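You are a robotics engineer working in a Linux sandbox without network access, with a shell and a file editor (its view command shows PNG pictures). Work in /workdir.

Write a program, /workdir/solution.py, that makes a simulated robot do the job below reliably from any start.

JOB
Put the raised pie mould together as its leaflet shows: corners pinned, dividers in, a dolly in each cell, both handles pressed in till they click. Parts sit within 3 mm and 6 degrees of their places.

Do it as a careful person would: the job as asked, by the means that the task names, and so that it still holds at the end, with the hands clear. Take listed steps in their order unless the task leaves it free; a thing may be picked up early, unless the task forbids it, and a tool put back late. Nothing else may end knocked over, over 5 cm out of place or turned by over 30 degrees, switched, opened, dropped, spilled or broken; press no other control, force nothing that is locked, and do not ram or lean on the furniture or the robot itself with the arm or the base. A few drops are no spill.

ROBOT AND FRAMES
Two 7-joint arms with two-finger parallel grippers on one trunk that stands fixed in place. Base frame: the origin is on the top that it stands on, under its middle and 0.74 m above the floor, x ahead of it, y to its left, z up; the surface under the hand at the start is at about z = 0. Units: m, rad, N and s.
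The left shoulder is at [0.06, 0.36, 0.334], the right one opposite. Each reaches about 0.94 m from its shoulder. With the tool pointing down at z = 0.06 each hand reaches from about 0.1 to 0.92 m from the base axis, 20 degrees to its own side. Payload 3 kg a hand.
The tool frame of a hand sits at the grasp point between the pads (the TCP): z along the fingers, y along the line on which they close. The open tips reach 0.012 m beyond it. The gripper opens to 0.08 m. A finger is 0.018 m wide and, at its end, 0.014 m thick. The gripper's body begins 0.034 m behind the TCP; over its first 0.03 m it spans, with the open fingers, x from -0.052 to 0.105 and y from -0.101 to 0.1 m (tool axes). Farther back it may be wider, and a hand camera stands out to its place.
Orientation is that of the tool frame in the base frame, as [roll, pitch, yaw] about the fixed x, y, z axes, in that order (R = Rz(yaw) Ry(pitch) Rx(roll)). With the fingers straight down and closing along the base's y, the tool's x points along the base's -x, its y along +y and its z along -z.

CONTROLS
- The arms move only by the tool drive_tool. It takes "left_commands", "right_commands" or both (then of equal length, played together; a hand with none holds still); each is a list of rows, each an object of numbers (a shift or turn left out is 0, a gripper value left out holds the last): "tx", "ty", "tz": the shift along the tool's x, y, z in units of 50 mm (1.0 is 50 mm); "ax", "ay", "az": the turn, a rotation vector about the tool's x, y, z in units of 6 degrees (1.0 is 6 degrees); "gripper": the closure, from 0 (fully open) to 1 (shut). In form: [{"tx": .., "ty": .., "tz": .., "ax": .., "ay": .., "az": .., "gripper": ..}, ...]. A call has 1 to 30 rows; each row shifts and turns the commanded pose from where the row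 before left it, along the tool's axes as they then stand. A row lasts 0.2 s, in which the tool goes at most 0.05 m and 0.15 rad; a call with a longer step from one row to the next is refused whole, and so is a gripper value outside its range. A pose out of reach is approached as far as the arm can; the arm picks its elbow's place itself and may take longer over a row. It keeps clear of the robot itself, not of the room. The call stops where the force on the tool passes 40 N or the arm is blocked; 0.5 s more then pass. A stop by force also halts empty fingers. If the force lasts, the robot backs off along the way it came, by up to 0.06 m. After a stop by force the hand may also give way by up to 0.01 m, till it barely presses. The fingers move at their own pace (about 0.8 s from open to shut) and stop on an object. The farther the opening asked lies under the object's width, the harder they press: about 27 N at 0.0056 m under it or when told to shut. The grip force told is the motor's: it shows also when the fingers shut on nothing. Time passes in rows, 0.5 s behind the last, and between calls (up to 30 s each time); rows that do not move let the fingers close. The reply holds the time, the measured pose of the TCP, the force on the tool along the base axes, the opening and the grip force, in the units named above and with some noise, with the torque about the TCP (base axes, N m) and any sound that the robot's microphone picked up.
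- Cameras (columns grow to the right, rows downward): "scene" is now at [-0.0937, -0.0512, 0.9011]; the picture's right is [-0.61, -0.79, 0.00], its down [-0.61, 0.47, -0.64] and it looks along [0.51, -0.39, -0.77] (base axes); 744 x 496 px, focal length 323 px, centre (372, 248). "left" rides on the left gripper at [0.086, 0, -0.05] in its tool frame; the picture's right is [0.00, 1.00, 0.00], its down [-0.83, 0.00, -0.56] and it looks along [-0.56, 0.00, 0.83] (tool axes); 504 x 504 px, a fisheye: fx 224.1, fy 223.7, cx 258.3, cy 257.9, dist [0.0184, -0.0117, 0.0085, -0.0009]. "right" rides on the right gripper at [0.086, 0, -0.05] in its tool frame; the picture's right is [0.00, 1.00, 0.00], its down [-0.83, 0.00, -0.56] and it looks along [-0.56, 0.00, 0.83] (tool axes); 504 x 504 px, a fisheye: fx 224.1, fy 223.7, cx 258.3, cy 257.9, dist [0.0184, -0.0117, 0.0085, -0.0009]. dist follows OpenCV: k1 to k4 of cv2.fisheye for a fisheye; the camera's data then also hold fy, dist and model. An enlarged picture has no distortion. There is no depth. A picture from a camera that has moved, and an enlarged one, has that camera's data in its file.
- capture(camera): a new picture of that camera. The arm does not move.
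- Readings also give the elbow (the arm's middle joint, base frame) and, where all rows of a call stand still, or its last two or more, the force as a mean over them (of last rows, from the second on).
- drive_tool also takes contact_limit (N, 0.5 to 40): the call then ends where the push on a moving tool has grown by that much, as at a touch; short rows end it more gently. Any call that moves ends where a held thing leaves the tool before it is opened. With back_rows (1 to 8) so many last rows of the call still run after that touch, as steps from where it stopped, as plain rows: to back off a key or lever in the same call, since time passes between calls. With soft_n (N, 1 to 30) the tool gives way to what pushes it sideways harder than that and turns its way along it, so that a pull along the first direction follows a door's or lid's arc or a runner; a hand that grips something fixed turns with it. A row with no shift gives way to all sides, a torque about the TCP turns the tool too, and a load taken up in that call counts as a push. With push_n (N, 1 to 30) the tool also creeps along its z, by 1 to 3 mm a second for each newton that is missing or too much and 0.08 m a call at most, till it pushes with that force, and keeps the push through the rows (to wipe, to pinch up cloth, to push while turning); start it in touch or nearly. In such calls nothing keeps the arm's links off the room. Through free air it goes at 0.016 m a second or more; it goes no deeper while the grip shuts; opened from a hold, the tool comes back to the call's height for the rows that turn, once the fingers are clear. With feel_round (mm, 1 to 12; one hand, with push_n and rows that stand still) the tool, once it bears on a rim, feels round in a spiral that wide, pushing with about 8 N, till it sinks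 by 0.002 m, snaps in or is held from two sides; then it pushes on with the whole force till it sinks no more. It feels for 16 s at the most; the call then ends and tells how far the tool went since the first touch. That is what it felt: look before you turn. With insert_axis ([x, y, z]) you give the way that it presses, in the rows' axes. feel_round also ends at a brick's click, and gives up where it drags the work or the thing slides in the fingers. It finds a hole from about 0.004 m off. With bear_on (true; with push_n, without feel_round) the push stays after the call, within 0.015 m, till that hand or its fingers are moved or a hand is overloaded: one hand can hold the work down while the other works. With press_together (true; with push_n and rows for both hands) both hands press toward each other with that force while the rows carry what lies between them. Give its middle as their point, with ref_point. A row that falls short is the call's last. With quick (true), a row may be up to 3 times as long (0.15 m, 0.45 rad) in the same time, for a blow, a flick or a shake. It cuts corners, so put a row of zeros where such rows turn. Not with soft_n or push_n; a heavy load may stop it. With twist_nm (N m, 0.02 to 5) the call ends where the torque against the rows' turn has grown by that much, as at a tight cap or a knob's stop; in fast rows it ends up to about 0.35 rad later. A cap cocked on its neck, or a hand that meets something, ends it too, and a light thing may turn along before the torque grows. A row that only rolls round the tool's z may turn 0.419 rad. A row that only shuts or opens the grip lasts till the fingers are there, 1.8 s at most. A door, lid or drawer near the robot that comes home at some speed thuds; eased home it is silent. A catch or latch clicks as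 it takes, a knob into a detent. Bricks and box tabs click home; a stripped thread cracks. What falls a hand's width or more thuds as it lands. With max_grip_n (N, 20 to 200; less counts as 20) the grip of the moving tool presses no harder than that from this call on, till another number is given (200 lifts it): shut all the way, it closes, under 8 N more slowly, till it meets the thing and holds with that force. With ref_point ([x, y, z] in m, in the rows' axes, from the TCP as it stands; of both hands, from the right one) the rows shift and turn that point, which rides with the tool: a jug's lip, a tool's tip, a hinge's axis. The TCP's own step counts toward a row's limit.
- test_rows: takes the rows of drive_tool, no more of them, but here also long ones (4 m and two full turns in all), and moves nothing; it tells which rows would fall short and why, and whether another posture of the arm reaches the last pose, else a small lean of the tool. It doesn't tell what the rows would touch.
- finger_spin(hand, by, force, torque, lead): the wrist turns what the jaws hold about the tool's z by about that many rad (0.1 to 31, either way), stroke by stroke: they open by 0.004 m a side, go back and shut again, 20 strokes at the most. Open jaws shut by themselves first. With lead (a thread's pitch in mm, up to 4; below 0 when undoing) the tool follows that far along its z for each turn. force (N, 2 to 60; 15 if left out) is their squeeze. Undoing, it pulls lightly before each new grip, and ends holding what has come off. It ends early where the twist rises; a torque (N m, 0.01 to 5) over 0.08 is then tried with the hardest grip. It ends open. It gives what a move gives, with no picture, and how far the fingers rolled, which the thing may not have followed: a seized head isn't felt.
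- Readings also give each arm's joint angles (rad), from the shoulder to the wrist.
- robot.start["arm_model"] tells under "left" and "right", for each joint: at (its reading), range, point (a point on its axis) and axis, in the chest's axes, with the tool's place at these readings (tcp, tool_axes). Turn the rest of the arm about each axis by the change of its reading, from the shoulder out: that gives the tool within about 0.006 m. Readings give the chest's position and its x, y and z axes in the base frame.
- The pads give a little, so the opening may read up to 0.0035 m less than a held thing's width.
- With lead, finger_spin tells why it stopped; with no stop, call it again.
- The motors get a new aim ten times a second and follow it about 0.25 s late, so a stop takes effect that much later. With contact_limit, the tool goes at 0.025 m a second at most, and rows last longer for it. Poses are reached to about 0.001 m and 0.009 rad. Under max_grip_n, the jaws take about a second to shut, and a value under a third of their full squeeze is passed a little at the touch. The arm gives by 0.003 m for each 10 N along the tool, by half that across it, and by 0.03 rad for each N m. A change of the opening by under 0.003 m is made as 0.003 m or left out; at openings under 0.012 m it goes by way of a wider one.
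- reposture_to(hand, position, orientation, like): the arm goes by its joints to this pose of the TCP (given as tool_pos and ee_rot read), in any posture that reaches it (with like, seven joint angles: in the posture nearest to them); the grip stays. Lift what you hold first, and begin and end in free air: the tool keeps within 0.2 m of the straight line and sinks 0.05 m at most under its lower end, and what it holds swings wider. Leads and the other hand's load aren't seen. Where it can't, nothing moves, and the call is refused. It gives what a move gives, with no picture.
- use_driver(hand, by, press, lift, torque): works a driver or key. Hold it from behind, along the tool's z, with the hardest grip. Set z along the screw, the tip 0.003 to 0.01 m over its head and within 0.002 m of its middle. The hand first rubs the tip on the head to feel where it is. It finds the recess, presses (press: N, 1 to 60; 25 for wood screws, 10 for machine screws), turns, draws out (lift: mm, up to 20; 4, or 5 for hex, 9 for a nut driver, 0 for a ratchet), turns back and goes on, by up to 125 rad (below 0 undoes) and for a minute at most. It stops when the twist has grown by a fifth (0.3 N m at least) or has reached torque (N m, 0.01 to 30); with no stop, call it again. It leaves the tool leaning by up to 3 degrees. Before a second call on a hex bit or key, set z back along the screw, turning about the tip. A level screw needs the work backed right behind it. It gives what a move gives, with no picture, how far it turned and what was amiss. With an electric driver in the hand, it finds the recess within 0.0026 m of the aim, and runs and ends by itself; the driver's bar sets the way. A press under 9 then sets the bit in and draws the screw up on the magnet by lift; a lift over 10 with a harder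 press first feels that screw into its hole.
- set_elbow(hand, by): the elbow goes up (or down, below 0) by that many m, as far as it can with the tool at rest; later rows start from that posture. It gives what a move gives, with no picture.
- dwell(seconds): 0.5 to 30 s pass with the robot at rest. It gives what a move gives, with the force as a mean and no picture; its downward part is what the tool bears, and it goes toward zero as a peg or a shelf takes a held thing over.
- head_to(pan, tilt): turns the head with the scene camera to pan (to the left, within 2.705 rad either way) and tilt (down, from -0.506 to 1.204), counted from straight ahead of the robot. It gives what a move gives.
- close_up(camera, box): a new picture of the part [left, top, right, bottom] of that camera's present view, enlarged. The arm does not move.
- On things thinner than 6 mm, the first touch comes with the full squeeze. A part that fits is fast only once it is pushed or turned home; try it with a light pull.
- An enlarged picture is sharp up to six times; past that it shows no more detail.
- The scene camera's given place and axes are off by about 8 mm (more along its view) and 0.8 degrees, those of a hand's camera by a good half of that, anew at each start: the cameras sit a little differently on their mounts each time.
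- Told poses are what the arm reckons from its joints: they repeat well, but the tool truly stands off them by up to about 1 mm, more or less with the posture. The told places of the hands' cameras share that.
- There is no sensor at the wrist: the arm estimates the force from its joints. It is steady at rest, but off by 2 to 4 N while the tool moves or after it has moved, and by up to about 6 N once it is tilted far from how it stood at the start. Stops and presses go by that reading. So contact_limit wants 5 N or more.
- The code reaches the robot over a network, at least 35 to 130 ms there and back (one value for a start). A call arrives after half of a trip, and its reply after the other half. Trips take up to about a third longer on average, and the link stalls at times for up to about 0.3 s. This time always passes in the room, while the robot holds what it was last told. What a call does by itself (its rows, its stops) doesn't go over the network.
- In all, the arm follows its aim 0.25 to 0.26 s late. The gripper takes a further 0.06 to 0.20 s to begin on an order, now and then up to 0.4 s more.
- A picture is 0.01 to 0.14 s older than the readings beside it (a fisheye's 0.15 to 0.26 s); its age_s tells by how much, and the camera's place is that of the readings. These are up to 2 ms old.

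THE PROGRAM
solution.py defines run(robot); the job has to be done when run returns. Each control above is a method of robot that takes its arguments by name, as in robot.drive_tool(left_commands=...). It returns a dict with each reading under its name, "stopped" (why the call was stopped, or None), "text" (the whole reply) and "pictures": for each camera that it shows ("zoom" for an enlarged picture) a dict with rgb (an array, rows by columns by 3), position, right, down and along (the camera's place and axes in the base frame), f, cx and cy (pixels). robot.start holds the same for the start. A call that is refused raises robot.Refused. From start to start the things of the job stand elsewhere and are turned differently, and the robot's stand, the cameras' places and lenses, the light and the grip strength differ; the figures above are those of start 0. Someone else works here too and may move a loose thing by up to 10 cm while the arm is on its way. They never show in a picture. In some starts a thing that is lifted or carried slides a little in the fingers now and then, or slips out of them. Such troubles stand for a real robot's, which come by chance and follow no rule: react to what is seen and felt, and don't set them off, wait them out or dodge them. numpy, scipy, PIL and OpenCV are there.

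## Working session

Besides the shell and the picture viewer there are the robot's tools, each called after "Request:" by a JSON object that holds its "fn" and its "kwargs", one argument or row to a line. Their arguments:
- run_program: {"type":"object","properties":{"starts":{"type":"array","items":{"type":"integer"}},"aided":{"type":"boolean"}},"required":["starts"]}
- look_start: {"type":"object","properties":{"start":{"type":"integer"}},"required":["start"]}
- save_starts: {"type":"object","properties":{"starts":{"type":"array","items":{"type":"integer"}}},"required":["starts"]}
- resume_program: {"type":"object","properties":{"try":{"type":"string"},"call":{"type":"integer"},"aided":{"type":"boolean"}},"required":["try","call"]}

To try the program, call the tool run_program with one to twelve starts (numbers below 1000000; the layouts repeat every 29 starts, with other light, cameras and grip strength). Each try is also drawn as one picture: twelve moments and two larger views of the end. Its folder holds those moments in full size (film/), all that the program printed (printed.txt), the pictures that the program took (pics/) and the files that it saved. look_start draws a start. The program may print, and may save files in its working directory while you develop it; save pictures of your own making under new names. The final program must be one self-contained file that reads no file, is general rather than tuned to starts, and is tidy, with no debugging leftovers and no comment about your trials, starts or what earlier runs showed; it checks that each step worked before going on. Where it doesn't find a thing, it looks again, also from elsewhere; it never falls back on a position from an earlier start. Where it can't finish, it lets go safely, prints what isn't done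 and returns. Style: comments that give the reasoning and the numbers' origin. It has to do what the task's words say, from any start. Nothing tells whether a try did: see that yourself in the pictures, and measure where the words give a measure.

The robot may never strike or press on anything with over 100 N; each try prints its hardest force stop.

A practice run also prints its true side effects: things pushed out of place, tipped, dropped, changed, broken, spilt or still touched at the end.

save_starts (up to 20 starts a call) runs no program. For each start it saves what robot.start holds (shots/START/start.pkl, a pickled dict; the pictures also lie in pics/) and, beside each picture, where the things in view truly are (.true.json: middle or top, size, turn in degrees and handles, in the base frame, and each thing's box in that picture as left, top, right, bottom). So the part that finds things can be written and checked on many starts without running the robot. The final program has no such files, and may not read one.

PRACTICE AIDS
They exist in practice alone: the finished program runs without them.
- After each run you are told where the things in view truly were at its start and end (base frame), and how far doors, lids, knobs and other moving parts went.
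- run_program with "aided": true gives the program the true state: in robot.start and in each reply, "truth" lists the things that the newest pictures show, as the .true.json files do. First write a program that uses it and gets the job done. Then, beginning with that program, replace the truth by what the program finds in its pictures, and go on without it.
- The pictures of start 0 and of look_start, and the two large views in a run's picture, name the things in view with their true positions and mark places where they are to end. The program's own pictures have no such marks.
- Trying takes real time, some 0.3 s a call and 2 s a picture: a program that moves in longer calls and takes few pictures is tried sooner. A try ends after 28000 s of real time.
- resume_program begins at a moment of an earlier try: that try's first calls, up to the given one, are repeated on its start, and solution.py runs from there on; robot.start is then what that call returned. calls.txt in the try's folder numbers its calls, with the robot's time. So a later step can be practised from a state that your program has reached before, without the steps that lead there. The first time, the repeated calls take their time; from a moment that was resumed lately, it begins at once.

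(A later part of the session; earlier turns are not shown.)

```bash
cd /workdir; cat src/e_stray.py
```

```text
# ----------------------------------------------------------------------- fallen parts

SIDES = unit(RNG.normal(size=(400, 3)))  # directions from which a part may be seen


@functools.cache
def outlines(shape):
    """For each of the SIDES: 40 points on the edges seen from it, their directions, their length."""
    rows = []
    for side in SIDES:
        eye = shape.middle() + 0.25 * side
        points = shape.edges_from(eye)
        length = np.cumsum(~shape.hides(eye, points, -0.1 * MM) * norm(np.cross(shape.along, side)))
        pick = np.searchsorted(length, np.linspace(0, length[-1], 42)[1:-1])
        rows.append((points[pick] - shape.middle(), shape.along[pick], length[-1]))
    return [np.array(column, np.float32) for column in zip(*rows)]


def changed(view, before):
    """Pixels at or near a change of colour since a picture from the same pose (to 2 px)."""
    new, old = (cv2.GaussianBlur(v.log, (0, 0), 0.8) for v in (view, before))
    new -= np.median((new - old)[40:300, 100:400], (0, 1))
    near = np.ones((5, 5))
    beyond = np.maximum(new - cv2.dilate(old, near), cv2.erode(old, near) - new).max(2)
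    return np.clip(cv2.dilate(beyond, np.ones((7, 7))) / 0.04 - 1, 0, 1)


def pixel_size(view):
    """Of a pixel on the table, a little to the side of the camera."""
    return 1.1 * view.camera[2, 3] / view.data["f"]


def strange_edges(scene, view):
    """The edges in a picture that no known thing explains: twice their heading, complex."""
    rows, columns = np.gradient(cv2.GaussianBlur(view.log, (0, 0), 0.8), axis=(0, 1))
    doubled = ((rows - 1j * columns) ** 2).mean(2)
    strength = abs(doubled)
    weight = strength / (cv2.dilate(strength, np.ones((5, 5))) + 1e-12)
    weight *= view.shows(np.dstack(np.indices(weight.shape)[::-1]))  # round a fisheye is only grain
    for before in scene.first_views:
        if view.fisheye and abs(before.camera - view.camera).max() < 0.02:
            weight *= changed(view, before)
    radius = max(round(1.5 * MM / pixel_size(view)), 2)
    for thing in scene.present():
        T = inv(view.camera) @ thing.pose
        for uv in seen_edges(view, thing.shape, T, scene.screens(view, thing))[1]:
            cv2.circle(weight, np.rint(uv).astype(int), radius, 0, -1)
    for shape, T in view.hand[:2]:
        uv = view.pixels(apply(T, shape.corners())).clip(-9999, 9999)
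        cv2.fillConvexPoly(weight, cv2.convexHull(uv.astype(np.int32)), 0)
    return doubled / (strength + 0.025 ** 2) * weight


def tinted(view, grey, least, most):
    """1 for the pixels whose brightness and warmth lie within bounds."""
    image = cv2.GaussianBlur(view.log, (0, 0), 0.8) - grey
    tint = np.dstack([image.mean(2), image[..., 0] - image[..., 2]])
    return np.all((tint > least) & (tint < most), 2).astype(np.float32)


def sampled(field, uv):
    """A field's values at the nearest pixels; 0 outside of the picture."""
    u, v = np.rint(uv + 1).clip(0, np.array(field.shape[::-1]) + 1).astype(int).T
    return np.pad(field, 1)[v, u].T


class Hunt:
    """Searches pictures for a part in any pose: many guesses, of which the best breed."""

    def __init__(self, scene, part, views):
        self.scene, self.part, self.views = scene, part, views
        self.edges = [strange_edges(scene, view) for view in views]
        self.tints = [tinted(view, scene.first_views[0].grey(), *COLOURS[part.kind]) for view in views]
        low, high = max(part.shape.boxes, key=lambda box: np.prod(box[1] - box[0]))
        self.core = low + (high - low) * np.array(list(itertools.product((0.25, 0.75), repeat=3)))

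    def colour(self, turns, middles, blur=0):
        """Share of the main body that has the part's colour in the pictures."""
        points, share = (self.core - self.part.shape.middle()) @ turns.swapaxes(1, 2) + middles[:, None], 0
        for view, tint in zip(self.views, self.tints):
            tint = cv2.dilate(tint, np.ones((2 * round(blur / pixel_size(view) / 2) + 1,) * 2))
            share += sampled(tint, view.pixels(apply(inv(view.camera), points))).mean(1)
        # Upright steel mirrors what lies round it, and may then have any colour.
        mirrors = 0.5 * (1 - turns[:, 2, 1] ** 2) * (self.part.kind in (SHORT, LONG))
        return np.maximum(share / len(self.views), mirrors)

    def doubts(self, T):
        """Whether the part cannot be at T: in the air, within something, or of the wrong colour."""
        share = self.colour(T[None, :3, :3], apply(T, self.part.shape.middle())[None])[0]
        likely = share > 0.4 and self.scene.could_rest(self.part, T)
        return not (likely or self.scene.seat_at(self.part, T))

    def score(self, turns, middles, blur):
        """Length of the drawn edges that lie along strange ones, less a share for the rest."""
        points, along, length = outlines(self.part.shape)
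        total = np.zeros(len(turns))
        for view, edges in zip(self.views, self.edges):
            width = max(blur / pixel_size(view), 1)
            field = gaussian_filter(edges, width) * width  # about 1 on a lone edge
            field /= np.maximum(abs(field), 1)
            R = (view.camera[:3, :3].T @ turns).astype(np.float32)
            P = apply(inv(view.camera), middles).astype(np.float32)[:, None]
            side = ((-P @ R)[:, 0] @ SIDES.T.astype(np.float32)).argmax(1)
            P = points[side] @ R.swapaxes(1, 2) + P
            uv = view.pixels(P)
            run = (view.pixels(P + MM * along[side] @ R.swapaxes(1, 2)) - uv) @ [1, 1j] + 1e-9
            match = (sampled(field, uv) * run.conj() / run).real.mean(1)
            total += (match - 0.1) * length[side] / length.max()
        return np.maximum(total, 0) * np.sqrt(self.colour(turns, middles, blur) + 0.01)

    def guesses(self, spots, count):
        """Poses at the spots: lying on any side on what is there, or leaning on something."""
        shape = self.part.shape
        half = np.ptp(shape.corners(), axis=0) / 2
        leaning = RNG.random(count) < 0.4
        axis = RNG.choice(3, count, p=half ** -2 / (half ** -2).sum())  # broad sides down, mostly
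        axis[leaning & (RNG.random(count) < 0.3)] = 2                   # caught as it fell
        angles = np.array([(0, PI / 2, 0), (PI / 2, 0, 0), (0, 0, 0)])[axis]
        turns = Rotation.from_euler("xyz", np.c_[PI * RNG.integers(2, size=count), np.zeros(count),
                                                 RNG.uniform(-PI, PI, count)])
        tilts = Rotation.from_rotvec(RNG.normal(0, 0.4, (count, 3)) * leaning[:, None])
        turns = (tilts * turns * Rotation.from_rotvec(angles)).as_matrix()
        middles = spots[RNG.integers(len(spots), size=count)]
        middles[leaning, 2] *= RNG.random(leaning.sum())
        middles[:, 2] += abs(turns[:, 2]) @ half
        return turns, middles

    def best(self, spots, count):
        """The likeliest poses near the spots on the table, the best first."""
        spots = np.c_[spots, self.scene.ground(np.c_[spots, np.zeros(len(spots))])]
        busy, size = 0, norm(np.ptp(self.part.shape.corners(), axis=0))
        for view, edges, tint in zip(self.views, self.edges, self.tints):
            edges = edges * cv2.dilate(tint, np.ones((5, 5)))  # only where strange edges bound its colour
            uv = view.pixels(apply(inv(view.camera), spots + (0, 0, 0.01)))
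            crowd = cv2.GaussianBlur(abs(edges), (0, 0), size / 4 / pixel_size(view))
            busy = busy + np.sqrt(map_coordinates(crowd, uv.T[::-1], order=0))
        spots = spots[np.argsort(-busy)[:3000]]
        turns, middles = self.guesses(spots, count)
        for blur in np.array([4, 4, 3, 3, 2, 2, 1.5, 1, 1]) * MM:
            pieces = np.array_split(np.arange(len(turns)), len(turns) // 13000 + 1)
            score = np.concatenate([self.score(turns[i], middles[i], blur) for i in pieces])
            kept = self.distinct(turns, middles, score, 1.5 * blur, 200)
            parents = np.tile(kept, 40)
            shake = RNG.normal(size=(len(parents), 6)) * RNG.uniform(0, blur, (len(parents), 1))
            shake[:len(kept)] = 0
            turns = Rotation.from_rotvec(shake[:, 3:] * (6, 6, 2) / size).as_matrix() @ turns[parents]
            middles, score = middles[parents] + shake[:, :3], score[kept]
        poses = np.tile(np.eye(4), (len(score), 1, 1))
        poses[:, :3, :3], poses[:, :3, 3] = turns[:len(score)], middles[:len(score)]
        kept = self.distinct(turns, middles, score, 0.008, 4)
        note('   hunt', self.part.name, score[kept].round(2), middles[kept[0]])
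        return list(poses[kept] @ pose(-self.part.shape.middle()))

    def close_in(self, guess):
        """The best fit near a guess; a middling one may be a wrong pose at the right spot."""
        part, fits = self.part, []
        spots = apply(guess, part.shape.middle())[:2] + RNG.normal(0, 0.015, (3000, 2))
        while not fits or len(fits) < 3 and 0.25 < fits[-1].support < 0.55:
            guesses = [fits[-1].pose if fits else guess] + self.best(spots, 60000)
            fits.append(self.scene.measure_freely(part, self.views, guesses, 2, self.doubts))
        return max(fits, key=lambda fit: fit.evidence)

    def distinct(self, turns, middles, score, spacing, count):
        """The best guesses, leaving out those that fill nearly the same box as a better one."""
        order = np.argsort(-score)[:3000]
        half = np.ptp(self.part.shape.corners(), axis=0) / 2
        if not self.part.kind.turns:
            half[:2] = 0
        kept = []
        while len(order) and len(kept) < count:
            kept.append(order[0])
            sines = np.sqrt(abs(1 - (turns[order] * turns[order[0]]).sum(1) ** 2))
            reversed_ = turns[order, :, 2] @ turns[order[0], :, 2] < 0
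            away = norm(middles[order] - middles[order[0]])
            away += np.minimum((sines * half).max(1) / 2 + reversed_, 0.01)
            order = order[away > spacing]
        return np.array(kept)


def suspects(scene, part, top):
    """Yield poses in which a lost part seems to show in the pictures from above."""
    last = part.pose
    seats = scene.seats(part) + [(scene.base, T) for T in scene.open_places(part.kind)]
    fits = []
    for T in [last] + [holder.pose @ T for holder, T in seats]:
        if scene.could_rest(part, T):
            part.put(T, None)
            fits.append(scene.measure(part, top.nearest(T), part.kind.play))
    part.put(last, None)
    fits.sort(key=lambda fit: -fit.support)
    yield from (fit.pose for fit in fits[:2] if fit.support > (LIKELY if part.not_at else 0.3))
    hunt = Hunt(scene, part, top.views)
    spots = RNG.uniform((-0.05, scene.side, 0.001), (scene.back, scene.left, 0.001), (30000, 3))
    solid = [(LEAFLET, thing.pose) for thing in scene.things if thing.shape is LEAFLET]
    spots = spots[Boxes.of(solid + [(MAST, np.eye(4))]).to_points(spots) > 0]
    spots = spots[norm(spots - FOOT[:3, 3]) > 0.07]
    while True:
        for spot in part.not_at:
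            spots = spots[norm((spots - spot)[:, :2]) > 0.04]
        yield hunt.best(spots[:, :2], 100000)[0]
```

```bash
cd /workdir; sed -n 1,380p src/i_job.py
```

```text
# ------------------------------------------------------------------------------- job

TOUCH = 8       # N; the force reading wanders by up to 4 N in a move
EMPTY = 0.0015  # fingers that shut further hold nothing: the thinnest part has 3 mm


class Job:
    def __init__(self, robot):
        self.arm, self.left = Arm(robot, "right"), Arm(robot, "left")
        self.arm.other, self.left.other = self.left, self.arm
        self.scene = scene = Scene()
        _state['scene'] = self.scene  #dev
        self.failures = 0  # of the present step
        self.troubles = Trouble, robot.Refused
        # What is still to be found on the table, each with the kit that stands in it.
        self.unseen = [(Thing("leaflet", LEAFLET), []) for _ in range(2)]
        self.unseen += [(scene.base, []), (scene.rack, IN_RACK), (Thing("tray", TRAY), []),
                        (scene.block, IN_BLOCK)]
        self.unseen += [(Thing(DOLLY.name, DOLLY.shape, kind=DOLLY), []) for _ in range(3)]

    @property
    def held(self):
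        return self.scene.load(self.arm)

    @property
    def bar(self):
        """Support below which a thing counts as moved; less once a new search has confirmed it."""
        return max(SURE - 0.06 * self.failures, 0.3)

    # ---- getting about

    def room(self, arm):
        load = self.scene.load(arm)
        return Room(self.scene, arm, arm.gap, load, load and (load.shape, load.local))

    def travel(self, q, arm=None):
        arm = arm or self.arm
        arm.over, room = None, self.room(arm)
        for _ in range(3):
            exact = all(map(arm.go, Route(room, arm.q, q).find()))
            there = np.allclose(arm.aim, arm.chain(q)[8])
            if exact or there and np.isfinite(strain(room, arm.q[None])[0]):
                arm.over = arm.aim
                return self.feel_grip()
        arm.shunned.append(q)
        raise Trouble("the arm does not take the posture that was planned")

    def visit(self, poses):
        """Go to the handiest of some poses of the tool; False if the arm reaches none."""
        room = self.room(self.arm)
        q = np.vstack([np.zeros((0, 7))] + [self.arm.postures(T) for T in poses])
        if len(q):
            cost = strain(room, q) + 0.2 * norm(q - self.arm.q) + abs(q[:, 2])
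            cost[room.for_hand(self.arm.chain(q)[:, 8]) < 0.02] = np.inf
            # A picture is not worth the wide swing into a posture with the shoulder flipped.
            cost[(abs(q[:, 0]) > 2) | (abs(q[:, 2]) > 1.3)] = np.inf
            if np.isfinite(cost.min()):
                self.travel(q[cost.argmin()])
                return True
        return False

    def approach(self, T):
        """Go down to T: quickly above the tallest things, then feeling the way."""
        arm = self.arm
        quick = backed(T, max(0.108 - self.room(arm).hand.lowest(T[None])[0], 0.004))
        free = quick[2, 3] > arm.aim[2, 3] - 0.015 or arm.line(quick)
        if not (free and arm.line(T, contact_limit=TOUCH)):
            raise Trouble("the hand met something on its way down")
        if apart(arm.tool, T) > 0.004:
            arm.shunned.append(arm.q)
            raise Trouble("the arm fell short")

    def lower(self, T, point, close):
        """Go down to T so that a point of the tool ends close to its line; False at a touch.

        The joints' friction leaves a miss that hardly changes while the way stays the same.
        So the hand steps aside first, and always arrives from above.
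        """
        arm, aim = self.arm, T
        for _ in range(4):
            lag = (apply(arm.aim, point) - apply(arm.tool, point))[:2]
            aim = flat(*0.6 * (lag - (aim - T)[:2, 3])) @ aim
            above = backed(aim, max(apart(arm.aim, aim), 0.006))
            if not arm.line(above, aim, contact_limit=TOUCH):
                return False
            miss = apply(T, point) - apply(arm.tool, point)
            note('      miss', (miss * 1000).round(1), 'lag', (lag * 1000).round(1), (turn_of(inv(T) @ arm.tool) * 1000).round(), arm.force)
            if norm(miss) > 0.005:
                arm.shunned.append(arm.q)
                raise Trouble("the arm fell short")
            if norm(miss[:2]) < close:
                break
        return True

    def rise(self):
        """Go back up to the height from which the hand came."""
        arm = self.arm
        if arm.over is not None and arm.over[2, 3] > arm.aim[2, 3] + 0.002:
            steep = (backed(arm.aim, 1) - arm.aim)[2, 3]
            if not arm.line(backed(arm.aim, (arm.over - arm.aim)[2, 3] / steep)):
                self.feel_grip()
                raise Trouble("the hand was stopped on its way up")

    # ---- looking

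    def overview(self, again):
        """Whole pictures from above the table; the second time from other sides."""
        views = []
        for y in (-0.42, -0.18, 0.08) if not again else (0.0, -0.3, -0.46, -0.7):
            views += self.picture_from_above(y, again)
        return views

    def picture_from_above(self, y, again=False):
        # 0.34 m up the hand is above the leaflets, and the camera sees the table's whole depth.
        poses = [flat(0.42, y, 0.34) @ hand_down(PI, 0.3)]
        if again:
            poses = [flat(x, y, 0.28) @ hand_down(yaw, 0.4)
                     for x in (0.3, 0.38) for yaw in (-PI / 2, 0, PI / 2)]
        ready = self.visit(poses) and (self.arm.calibrated or self.arm.calibrate())
        return [self.arm.look()] if ready else []

    def survey(self):
        """Find whatever is not known yet, or no longer where it was."""
        scene, views = self.scene, []
        for again in (False, True):
            views += self.overview(again)
            if not views:
                continue
            if scene.side is UNSEEN:
                scene.side = TopView(views).table_side() or UNSEEN
            if scene.side is not UNSEEN and scene.side < -0.73 and not again:
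                views += self.picture_from_above(-0.6)
            scene.first_views = scene.first_views or views[:]
            missing = self.find_all(TopView(views, self.held))
            if not missing and scene.side is not UNSEEN:
                return
        raise Trouble(f"the {missing or 'edge of the table'} is not to be seen")

    def find_all(self, top):
        """Bring the scene up to date from a top view; returns the name of what is missing."""
        scene = self.scene
        for thing in scene.present():
            if thing.astray and not thing.holder:
                scene.lose(thing)
            elif not thing.holder:
                fit = scene.measure_on_table(thing, top.nearest(thing.pose))
                if fit.support > SURE:
                    thing.put(on_table(fit.pose), None)
                elif thing.shape not in (LEAFLET, TRAY) and not scene.find(thing, top, True):
                    if not thing.kind:
                        return thing.name
                    scene.lose(thing)
        while self.unseen:
            thing, kit = self.unseen[0]
            group = [thing] + [Thing(kind.name, kind.shape, T, thing, kind) for kind, T in kit]
            scene.things += group
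            if not scene.find(thing, top, False):
                del scene.things[-len(group):]
                if thing.shape not in (LEAFLET, TRAY) or not scene.things:  # not the other kit's
                    return thing.name
            elif thing.shape is LEAFLET:  # its easel stands at the back wall
                scene.back = min(scene.back, thing.corners()[:, 0].max())
            elif thing.shape in (RACK, TRAY):
                scene.left = thing.corners()[:, 1].max() + 0.02
            del self.unseen[0]
        lost = itertools.chain((part for part in scene.things if part.lost), self.knocked_over(top))
        return next((part.name for part in lost if not self.seek(part, top)), None)

    def knocked_over(self, top):
        """Once something has fallen: yield the parts that no longer stand where they stood."""
        scene = self.scene
        holders = [scene.rack, scene.block] + [scene.base] * bool(scene.loose(PIN))  # then it is firm
        for part in scene.present() if any(thing.fell for thing in scene.things) else ():
            fit = functools.partial(scene.measure, part, spread=part.kind and part.kind.play)
            if part.holder in holders and fit(top.nearest(part.pose)).support < LIKELY:
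                views = self.look_round(part, part.pose)
                if views and fit(views).support < 0.3:
                    note('KNOCKED', part.name)
                    scene.lose(part)
                    yield part

    def look_round(self, part, T):
        """Close pictures of a part at T from three sides, each about 25 degrees off the vertical."""
        views, middle = [], apply(T, part.shape.middle())
        size = norm(np.ptp(part.shape.corners(), axis=0)) / 2 + 0.025
        self.arm.open_to(0.08)
        for side in np.arange(3) * 2 * PI / 3 + PI:
            for off in 0.1, 0.04:
                eye = flat(*middle[:2], 0.22 + middle[2], side) @ flat(off) @ flat(yaw=-side)
                poses = [eye @ hand_down(yaw, lean) @ pose(-self.arm.mount[:3, 3])
                         for yaw in np.arange(12) * PI / 6 for lean in (0.1, 0.4, 0.7)]
                if self.visit([P for P in poses
                               if unit(apply(inv(P @ self.arm.mount), middle))[2] > 0.92]):
                    views.append(self.arm.look(middle + size * SIDES))
                    break
        return views

    def seek(self, part, top):
        """Find a lost part, however it lies: look closely wherever it seems to be."""
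        scene = self.scene
        for guess in itertools.islice(suspects(scene, part, top), 5):
            views = self.look_round(part, guess)
            part.not_at.append(apply(guess, part.shape.middle()))
            if views:
                fit = Hunt(scene, part, views).close_in(guess)
                note('SEEK', part.name, apply(fit.pose, part.shape.middle()), fit.pose[2, :3], fit.support, fit.evidence)
                if fit.support > (LIKELY if len(views) > 1 else SURE):
                    part.put(fit.pose, None)
                    scene.settle(part, scene.right_way_round(part, views))
                    part.not_at.clear()
                    return True
        return False

    def prepare(self):
        """Park the left arm, find the kit and measure where the hand's camera sits."""
        left = self.left
        if abs(left.q - REST).max() > 0.3:  # draw it in before it swings
            self.travel(np.r_[left.q[0], -0.3, 0, 2.1, 0, 1.3, left.q[6]], left)
            self.travel(REST, left)
        self.survey()

    def locate(self, thing):
        """Measure anew, from above, where a thing is; returns the picture."""
        view = self.arm.look(thing.corners())
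        if thing.astray:
            fit = self.scene.measure_freely(thing, [view], [thing.pose], 1)
        else:
            thing.put(on_table(thing.pose), None)
            fit = self.scene.measure_on_table(thing, [view])
            if fit.support < self.bar:  # what stands in it has some play
                fit = self.scene.measure_on_table(thing, [view], alone=True)
        if fit.support < self.bar - 0.1 * thing.astray:
            raise Trouble(f"the {thing.name} is not where it was")
        thing.put(self.scene.rested(thing, fit.pose), thing.holder)
        return view

    def slipped(self):
        """The parts that a hand should hold, but on which its fingers have shut too far."""
        return [part for arm in (self.arm, self.left) for part in self.scene.riders(arm)
                if arm.gap < 0.5 * part.width]

    def feel_grip(self):
        for part in self.slipped():
            raise Trouble(f"the {part.name} has slipped out of the fingers")

    def see_hold(self, part):
        """Measure from scratch how a part sits in a hand: slid, swung or, if round, spun."""
        hand = part.holder
        view = hand.look(part.corners())
        guesses = [raised(part.pose, -z * MM) for z in (0, 7, 14)]
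        guesses += [hand.tool @ pose(turn=swing * Y) @ part.local for swing in (-0.3, -0.15, 0.15, 0.3)]
        spins = [flat(yaw=k * PI / 6) for k in ((0, -1, 1) if part.kind is DOLLY else [0])]
        same = self.scene.measure(part, [view], STEADY)
        fit = self.scene.measure_freely(part, [view], [T @ spin for T in guesses for spin in spins])
        note('HOLD', part.name, (inv(hand.tool) @ fit.pose - part.local)[:3] @ np.r_[part.shape.middle(), 1] * 1000, turn_of(inv(hand.tool) @ fit.pose @ inv(part.local)), '%.2f %d same %.2f %d' % (fit.support, fit.evidence, same.support, same.evidence))
        if fit.support > LIKELY and fit.evidence > 1.15 * same.evidence:  # clearly better
            part.put(fit.pose, hand)
            part.taken = part.local
        return view

    def see_grip(self, view):
        """Measure how the held part sits in the fingers: as before, slid or twisted.

        Seen edge-on or half hidden, a part fits the picture in many poses.  So the old pose
        is given up only where its edges are missing and another pose fits clearly better.
        """
        arm, part = self.arm, self.held
        self.feel_grip()
        part.put(arm.tool @ part.taken, arm)
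        pads = flat(*arm.tool[:3, 3], np.arctan2(-arm.tool[0, 1], arm.tool[1, 1]))
        fit = functools.partial(self.scene.measure, part, [view], pivot=pads)
        roll = 14 if part.kind is PIN else 5  # flat pads align all but a pin's short head
        best = fit((1.5, 0.6, 1.2, roll, 10, 6), starts=[np.eye(4)] * 4)
        slides = [flat(z=z * MM) for z in (13, 7, -6, -10, -13, -16, -20, -26)]
        others = fit((1.5, 0.6, 2.2, roll, 12, 6), starts=slides), fit(TWISTED, starts=[np.eye(4)] * 3)
        other = max(others, key=lambda f: f.support)
        if other.support > max(1.13 - best.doubt, SURE):
            best, part.taken = other, inv(arm.tool) @ other.pose
            note('   SLID', others.index(other))
        # From above the camera judges heights to 4 mm only; the slot it stood in tells better.
        part.put(raised(best.pose, (arm.tool @ part.taken - best.pose)[2, 3]), arm)

    # ---- moving a part

    def grasp(self, plan):
        """Shut the fingers on a part; returns where it stood, or None if the plan is stale."""
        arm, scene, part = self.arm, self.scene, plan.part
        slotted = bool(part.holder) and not part.astray
        arm.open_to(plan.width + TAKE_PLAY)
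        self.travel(plan.over_part)
        planned = part.pose
        above = self.locate(part.holder if slotted else part)
        if apart(planned, part.pose) > 0.01 or norm(turn_of(inv(planned) @ part.pose)) > 0.12:
            note('STALE')
            return None

        def grip():  # the pads set upright a part that leans in its slot
            return (part.pose if part.astray else upright(part.pose, plan.grip[2, 3])) @ plan.grip

        self.approach(backed(grip(), 0.028))
        view = arm.look(part.corners())
        fit = (scene.measure(part, [view], part.kind.play) if slotted else
               scene.measure_freely(part, [above, view], [part.pose], 1) if part.astray else
               scene.measure_on_table(part, [above, view]))
        if fit.support < self.bar - 0.15:  # this close, the hand's shadow takes some edges
            part.lost = self.failures > 0  # one poor look is not enough for that
            raise Trouble(f"the {part.name} is not under the fingers")
        slot = part.local
        stood = scene.rested(part, fit.pose)
        part.put(stood, part.holder)
        T, part.local = grip(), slot if slotted else part.local
        low = plan.pinch and scene.near_ground(fingertip(T))
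        if not self.lower(backed(T, 0.004 * low), np.zeros(3), 0.0012):
            raise Trouble(f"the fingers met something at the {part.name}")
        if low:  # a flat part is 3 or 4 mm high: the tips have to touch what it lies on
            arm.line(backed(arm.aim, -0.011), step=0.002, contact_limit=6)
            arm.line(arm.tool)
            note('   pinch', (arm.tool - T)[:3, 3] * 1000, arm.force)
        part.lost = True  # till the fingers have felt it
        self.shut(arm, plan)
        part.lost = False
        return stood

    def shut(self, arm, plan):
        """The pads give by up to 3.5 mm; a part that is pinched askew turns and gets narrower."""
        arm.open_to(0)
        note('   gap', arm.gap, arm.force)
        least = max(plan.width - (0.025 if plan.pinch else 0.0035), EMPTY)
        if not least < arm.gap < plan.width + 0.003:
            raise Trouble(f"the fingers shut to {arm.gap / MM:.1f} mm on the {plan.part.name}")

    def take(self, plan):
        arm, part = self.arm, plan.part
        stood = self.grasp(plan)
        if stood is None:
            return
        fallen, part.astray = part.astray, plan.pinch
        if plan.pinch:
            part.width = float(arm.gap)
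            part.taken = squared(part.kind, inv(arm.tool) @ stood, part.width)
        else:  # the pads draw the part into their middle plane; within that it stays as it stood
            miss = inv(arm.tool) @ stood @ plan.grip
            part.taken = pose(miss[:3, 3] * [1, 0, 1], turn_of(miss) * [0, 1, 0]) @ inv(plan.grip)
            part.width = plan.width
        part.put(arm.tool @ part.taken, arm)
        out = way_out(self.room(arm), arm.aim) if fallen else [backed(arm.aim, 0.028)]  # of a 26 mm hole
        note('   out', [(P - arm.aim)[:3, 3] for P in out[:2]]) if fallen else 0
        if not arm.line(*out, contact_limit=25):
            raise Trouble(f"the {part.name} did not come out freely")
        self.rise()
        self.feel_grip()

    def nudge(self, part):
        """Push a fallen part, or what hems it in, with the shut fingers, and see where it ends."""
        arm = self.arm
        part.nudges += 1
        if part.nudges > 8:
            raise Trouble(f"the {part.name} lies where the hand has no grip on it")
        thing, over, start, end = plan_nudge(self.scene, arm, part)
        note('NUDGE', thing.name, fingertip(start), (end - start)[:2, 3], start[:3, 2])
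        arm.open_to(0)
        self.travel(over)
        self.locate(thing)
        self.approach(raised(start, 0.004))
        low = thing is part and self.scene.near_ground(fingertip(start))
        arm.line(raised(start, -0.008 * low), step=0.002, contact_limit=6)
        self.scene.lose(part)
        thing.nudges += thing is not part
        way = (end - start)[:3, 3]
        arm.line(pose(way) @ arm.tool, contact_limit=TOUCH + (2 if thing is part else 8))
        arm.line(pose(-0.004 * unit(way)) @ arm.aim)
        self.rise()
        self.survey()

    def lay_down(self, part):
        """Lay a part on the bare table, with whichever hand and grip holds it."""
        arm = part.holder
        over, T = plan_lay_down(self.scene, arm, part)
        note('LAY DOWN', part.name, T[:3, 3])
        self.travel(over, arm)
```

```bash
cd /workdir; sed -n 380,720p src/i_job.py
```

```text
        self.travel(over, arm)
        arm.line(backed(T, -0.005), contact_limit=TOUCH)
        self.scene.lose(part)
        arm.open_to(part.width + PUT_PLAY)
        if not arm.line(arm.over, step=0.01):
            raise Trouble("the hand was stopped on its way up")
        self.travel(REST, self.left)

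    def leave(self, arm, width):
        """Open a hand that shares a part with the other one, and take it out of the way."""
        arm.open_to(width + TAKE_PLAY)
        if not (arm.line(drawn(arm.aim, 0.03), step=0.006) and arm.line(drawn(arm.aim, 0.07))):
            raise Trouble("the hands caught on each other")
        self.travel(REST, arm)

    def pass_over(self, part):
        """Pass a part from the hand that holds it to the other one."""
        scene, giver, taker = self.scene, part.holder, part.holder.other
        self.see_hold(part)
        q, plan = plan_pass(scene, giver, part)
        note('PASS', taker.name, plan.cost, plan.width, plan.grip[:3, 3], plan.grip[:3, 2], plan.pinch)
        self.travel(REST, taker)
        sighted = taker.calibrated or taker.calibrate()
        taker.open_to(plan.width + TAKE_PLAY)
        self.travel(q, giver)
        self.travel(plan.over_part, taker)
        taker.over = giver.over = None
        planned = part.pose @ plan.grip
        views = [self.see_hold(part)]
        T = part.pose @ plan.grip
        if apart(T, planned) > 0.005 or norm(turn_of(inv(planned) @ T)) > 0.1:
            note('STALE')
            return
        try:
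            for by in 0.045, 0:  # the taker aims by its own camera, which shares its arm's error
                if sighted:
                    views.append(taker.look(part.corners()))
                    fit = scene.measure(part, views[1:], NEARLY, pivot=T, starts=[np.eye(4)] * 4)
                    note('   taker sees', (inv(T) @ fit.pose @ plan.grip)[:3, 3] * 1000, fit.support)
                    T = fit.pose @ plan.grip if fit.support > 0.3 else T
                if not taker.line(drawn(T, by + 0.035), drawn(T, by), contact_limit=TOUCH):
                    raise Trouble(f"the {taker.name} hand met the {part.name} too early")
            grip = inv(scene.right_way_round(part, views)) @ part.pose @ plan.grip
            self.shut(taker, plan)
        except Trouble:
            self.leave(taker, plan.width)
            raise
        width, part.width, part.astray, part.taken = part.width, plan.width, plan.pinch, inv(grip)
        part.put(taker.tool @ part.taken, taker)
        self.leave(giver, width)

    def insert(self, plan):
        """Lower the held part into its place; True if it went all the way."""
        arm, scene, part, holder = self.arm, self.scene, plan.part, plan.holder

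        def goal(above):
            return pose_of(holder) @ plan.place @ flat(z=above) @ inv(part.local)

        def height():
            self.feel_grip()
            return (part.pose - pose_of(holder) @ plan.place)[2, 3]

        def look_down(by):
            view = arm.look(np.vstack([part.corners(), part.corners() - [0, 0, by]]))
            self.see_grip(view)
            return view

        gates = part.kind.gates
        if holder is not scene.base:  # a slot in the wood, or the bare table
            gates = [holder.shape.bounds()[1][2] - plan.place[2, 3] if holder else 0.008]
        look_down(0.015)
        above = self.locate(holder) if holder else None
        self.approach(goal(gates[0] + 0.009))
        view = look_down(height())
        if holder:  # by its own edges: what stands in it has half a millimetre of play
            holder.put(scene.measure(holder, [above, view], STEADY, alone=True).pose, None)
        short = early(part.kind, inv(part.local))

        def sink(force):
            # The hand aims too deep, so that it is the seat that stops it, and slowly at the end.
            levels = [short] if short else np.array([4, 2, 0, -2, -4, -8]) * MM
            steps = [raised(arm.aim, level - height()) for level in levels if level < height()]
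            return not steps or arm.line(*steps, contact_limit=force)

        def stuck():
            """On a rim.  A part that binds deep down is left in, or it would lift a wall out."""
            note('   binds', height() * 1000, arm.force) if height() > short + 0.004 else 0
            return height() > min(gates[-1] / 2, 0.025)

        if all(self.lower(goal(gate + 0.003), part.local[:3, 3], 0.0007) for gate in gates):
            sink(TOUCH)
        if holder and stuck():  # a chamfer that meets the rim has to nudge the loose base first
            sink(TOUCH + 4)
        for _ in range(2):      # a pin has two knuckles to find
            if holder and stuck() and arm.feel_in(12):
                sink(TOUCH)
            else:
                break
        note('   seat', (inv(pose_of(holder) @ plan.place) @ part.pose)[:3, 3] * 1000, arm.force)
        seated = not stuck() and height() > short - 0.005
        arm.line(arm.tool)
        return seated

    def press(self, done):
        """Push down by 2 mm (7 N) at a time till done() holds; a catch takes up to 25 N."""
        arm = self.arm
        for _ in range(14):
            if done() or arm.force[2] > 30 or not arm.line(raised(arm.aim, -0.002)):
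                break
            note('   press', arm.tool[2, 3], arm.force, arm.clicks)
        arm.line(arm.tool)
        return done()

    def let_go(self, top, width):
        """Open the fingers and draw their tips a centimetre above the given height."""
        arm = self.arm
        arm.open_to(width + PUT_PLAY)
        if not arm.line(backed(arm.aim, top + 0.012 - fingertip(arm.aim)[2]), step=0.008):
            raise Trouble("the fingers caught on something")

    def put(self, plan):
        arm, scene, part = self.arm, self.scene, plan.part
        clicks, in_base = arm.clicks, plan.holder is scene.base
        for _ in range(2):
            self.travel(plan.over_place)
            if self.insert(plan) or arm.clicks > clicks:
                break
            if not arm.line(raised(arm.aim, 0.015), step=0.003, contact_limit=20):
                self.feel_grip()
                break  # it sticks: the rest is done from the top
            self.rise()
        else:
            raise Trouble(f"the {part.name} does not go into its place")
        short, top = early(part.kind, inv(part.local)), part.corners()[:, 2].max()
        pushed = (part.pose - pose_of(plan.holder) @ plan.place)[:2, 3]
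        if in_base and part.kind is HANDLE:
            part.clicked = self.press(lambda: arm.clicks > clicks)
        if in_base and part.kind is LONG:  # at the inner sides of their slots they wedge a divider
            arm.line(pose(0.0012 * part.pose[:3, 1]) @ arm.aim)
        part.put(pose_of(plan.holder) @ plan.place, plan.holder)
        self.let_go(top, plan.width)
        if in_base:
            if norm(pushed) > 0.002:
                self.locate(scene.base)
            part.home = not short and (part.clicked or part.kind is not HANDLE) and self.sits(part)
            if not part.home:
                self.press_on_top(part)
        self.rise()

    def sits(self, part):
        """Whether the camera sees a part within the task's 3 mm and 6 degrees of its place."""
        fit = self.scene.measure(part, [self.arm.look(part.corners())], part.kind.play)
        return fit.support > LIKELY and norm(fit.x[:3]) < 0.003 and norm(fit.x[3:]) < np.radians(6)

    def press_on_top(self, part):
        """Press a part home with the shut fingertips, and feel that it stands at its height."""
        arm, clicks = self.arm, self.arm.clicks
        arm.open_to(0)
        if arm.gap > EMPTY:
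            raise Trouble("there is something between the fingers")
        top = apply(part.pose, part.shape.bounds()[1] * [0, 0, 1])
        T = pose(top - fingertip(arm.aim)) @ arm.aim
        arm.line(raised(T, (arm.aim - T)[2, 3]), raised(T, -0.008), contact_limit=TOUCH)
        if part.kind is HANDLE and not part.clicked:
            part.clicked = self.press(lambda: arm.clicks > clicks)
        elif (arm.tool - T)[2, 3] > 0.0015:
            self.press(lambda: (arm.tool - T)[2, 3] < 0.0005)
        note('   patted', (arm.tool - T)[2, 3], arm.force)
        if abs((arm.tool - T)[2, 3]) > 0.003:
            self.scene.lose(part)
            raise Trouble(f"the {part.name} does not sit in its place")
        if part.kind is HANDLE and not part.clicked:
            raise Trouble("the handle did not click")
        part.home = True

    def press_again(self, part):
        """Go back to a part that stands in its place but is not known to be home."""
        self.arm.open_to(0)
        self.travel(plan_press(self.scene, self.arm, part))
        self.locate(self.scene.base)
        self.press_on_top(part)
        self.rise()

    def tow(self, plan):
        """Drag the base by a part that stands in it."""
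        arm, base = self.arm, self.scene.base
        if self.grasp(plan) is None:
            raise Trouble("the base has been moved")
        start, end = on_table(base.pose), inv(base.pose) @ plan.place
        held = inv(start) @ arm.aim
        path = tow_path(start, np.r_[end[:2, 3], 0, yaw_of(end)])
        free = arm.line(*[T @ held for T in path], contact_limit=20)
        note('   towed', arm.force, arm.gap, arm.tool[:3, 3] - arm.aim[:3, 3])
        arm.line(arm.tool)
        base.put(on_table(arm.tool @ inv(held)), None)
        self.let_go(plan.part.corners()[:, 2].max(), plan.width)
        self.rise()
        self.locate(base)
        if not free:
            raise Trouble("the base did not slide freely")

    # ---- the whole

    def get_clear(self):
        """Take the hand up after a step that went wrong."""
        arm = self.arm
        arm.line(arm.aim)
        if not self.held:
            arm.open_to(arm.gap + PUT_PLAY)
        for part in self.scene.things:
            if part.lost or part in self.slipped() and part.holder.gap < EMPTY:
                self.scene.lose(part)
        for part in self.slipped():  # it has twisted round, and must not fall from up high
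            part.width, part.astray = float(part.holder.gap), True
            self.rise()
            self.lay_down(part)
        self.rise()
        if self.scene.things:
            self.travel(REST, self.left)

    def persist(self, step):
        """Do a step; after trouble look again and repeat it."""
        trouble = None
        for self.failures in range(9):
            try:
                if trouble:
                    print(f"Looking again, because {trouble}.")
                    note('TROUBLE', trouble)
                    self.get_clear()
                    self.survey()
                return step()
            except self.troubles as error:
                trouble = error
        raise trouble

    def make_room(self):
        """Drag the base to where the rest is easier to reach; False if it is best left alone."""
        parts = {part.kind: part for part in self.scene.riders(self.scene.base) if part.home}
        for part in parts.get(LONG, parts.get(SHORT)), parts.get(HANDLE):
            plan = part and plan_tow(self.scene, self.arm, part)
            if plan:
                self.tow(plan)
                return True
        return False

    def work_on(self, kind):
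        """Do the next thing that the parts of a kind need."""
        arm, scene = self.arm, self.scene
        for part in scene.riders(scene.base):
            if not part.home:
                self.press_again(part)
        in_vain = self.failures in (3, 6)  # time to change how a fallen part lies
        for part in scene.riders(self.left) + scene.riders(arm):
            if part.astray and in_vain:
                self.lay_down(part)
                return self.survey()
            if part.astray:
                return self.pass_over(part)
            self.see_hold(part)
        parts = sorted(scene.loose(kind), key=lambda part: -part.pose[1, 3])  # by the wall last
        parts = scene.riders(arm) or parts
        fallen = [part for part in parts if part.astray]
        plan = not in_vain and self.plan_rescue(fallen[0]) if fallen else plan_move(scene, arm, parts)
        if plan:
            note('PICK', plan.cost, plan.width, plan.grip[:3, 3], plan.grip[:3, 2]) if plan.pinch else note('MOVE', kind.name, plan.holder and plan.holder.name, plan.place[:2, 3], 'cost %.1f lean %.2f' % (plan.cost, np.arcsin(plan.grip[2, 0])), plan.over_part.round(1), plan.over_place.round(1), 't', _state['time'])
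            if not self.held:
                self.take(plan)
            if self.held and not plan.pinch:
                self.put(plan)
                if plan.part.fell:  # picking it up may have disturbed its neighbours
                    self.survey()
        elif fallen:
            self.nudge(fallen[0])
        elif self.held:
            self.pass_over(self.held)
        elif parts and not self.make_room():
            raise Trouble(f"the hand has no way to move a {kind.name}")

    def plan_rescue(self, part):
        """What to take when a part has fallen; None if that part had better be pushed first."""
        arm, scene = self.arm, self.scene
        plan = tilt_of(part.pose) < 0.5 and plan_move(scene, arm, [part]) or plan_pick(scene, arm, part)
        # Above a cost of 7 a pinch is both shallow and askew: it is tried once pushes did no good.
        if plan and (not plan.pinch or plan.cost < 7 + 2 * part.nudges):
            return plan
        # Its fellows may be in the way; they go first, unless it lies in theirs.
        base = Boxes.of([(BASE, scene.base.pose)])
        if base.to_points(apply(part.pose, part.shape.points) * (X + Y)).min() < 0.02:
            return None
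        return plan_move(scene, arm, [other for other in scene.loose(part.kind) if not other.astray])

    def undone(self):
        """The parts that are not home yet, in the leaflet's order."""
        return [part for kind in ORDER for part in self.scene.things
                if part.kind is kind and not part.home]

    def assemble(self):
        self.persist(self.prepare)
        towing = [SHORT, LONG, HANDLE]  # the first of each pair gives the hand a grip on the base
        for _ in range(100):  # fifteen parts, a few of them moved twice, and ample to spare
            if not self.undone():
                return
            kind = self.undone()[0].kind
            if kind in towing and [part.astray for part in self.scene.loose(kind)] == [False] and not self.held:
                towing.remove(kind)
                self.persist(self.make_room)
            self.persist(functools.partial(self.work_on, kind))
        raise Trouble("the work does not get on")

    def withdraw(self):
        """Set down what the hand still holds, and take the hand well above the work."""
        with contextlib.suppress(*self.troubles):
            self.get_clear()
            if self.held and not self.held.astray:
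                spots = free_spots(self.scene, self.held)
                plans = (plan_transfer(self.scene, self.arm, self.held, holder, [T])
                         for holder, T in spots)
                for plan in itertools.islice(filter(None, plans), 1):
                    self.put(plan)
        with contextlib.suppress(*self.troubles):
            for part in self.scene.riders(self.arm) + self.scene.riders(self.left):
                self.lay_down(part)
        with contextlib.suppress(*self.troubles):
            self.picture_from_above(-0.3)


def run(robot):
    job = Job(robot)
    try:
        job.assemble()
        print("The mould is together: every part is in its place and both handles have clicked.")
    except job.troubles as trouble:
        left = collections.Counter(part.name for part in job.undone())
        names = ", ".join(f"{count} x {name}" for name, count in left.items())
        print(f"Not finished, because {trouble}. Not in place: {names or 'all parts'}.")
        note('GAVE UP', trouble)
    job.withdraw()
```

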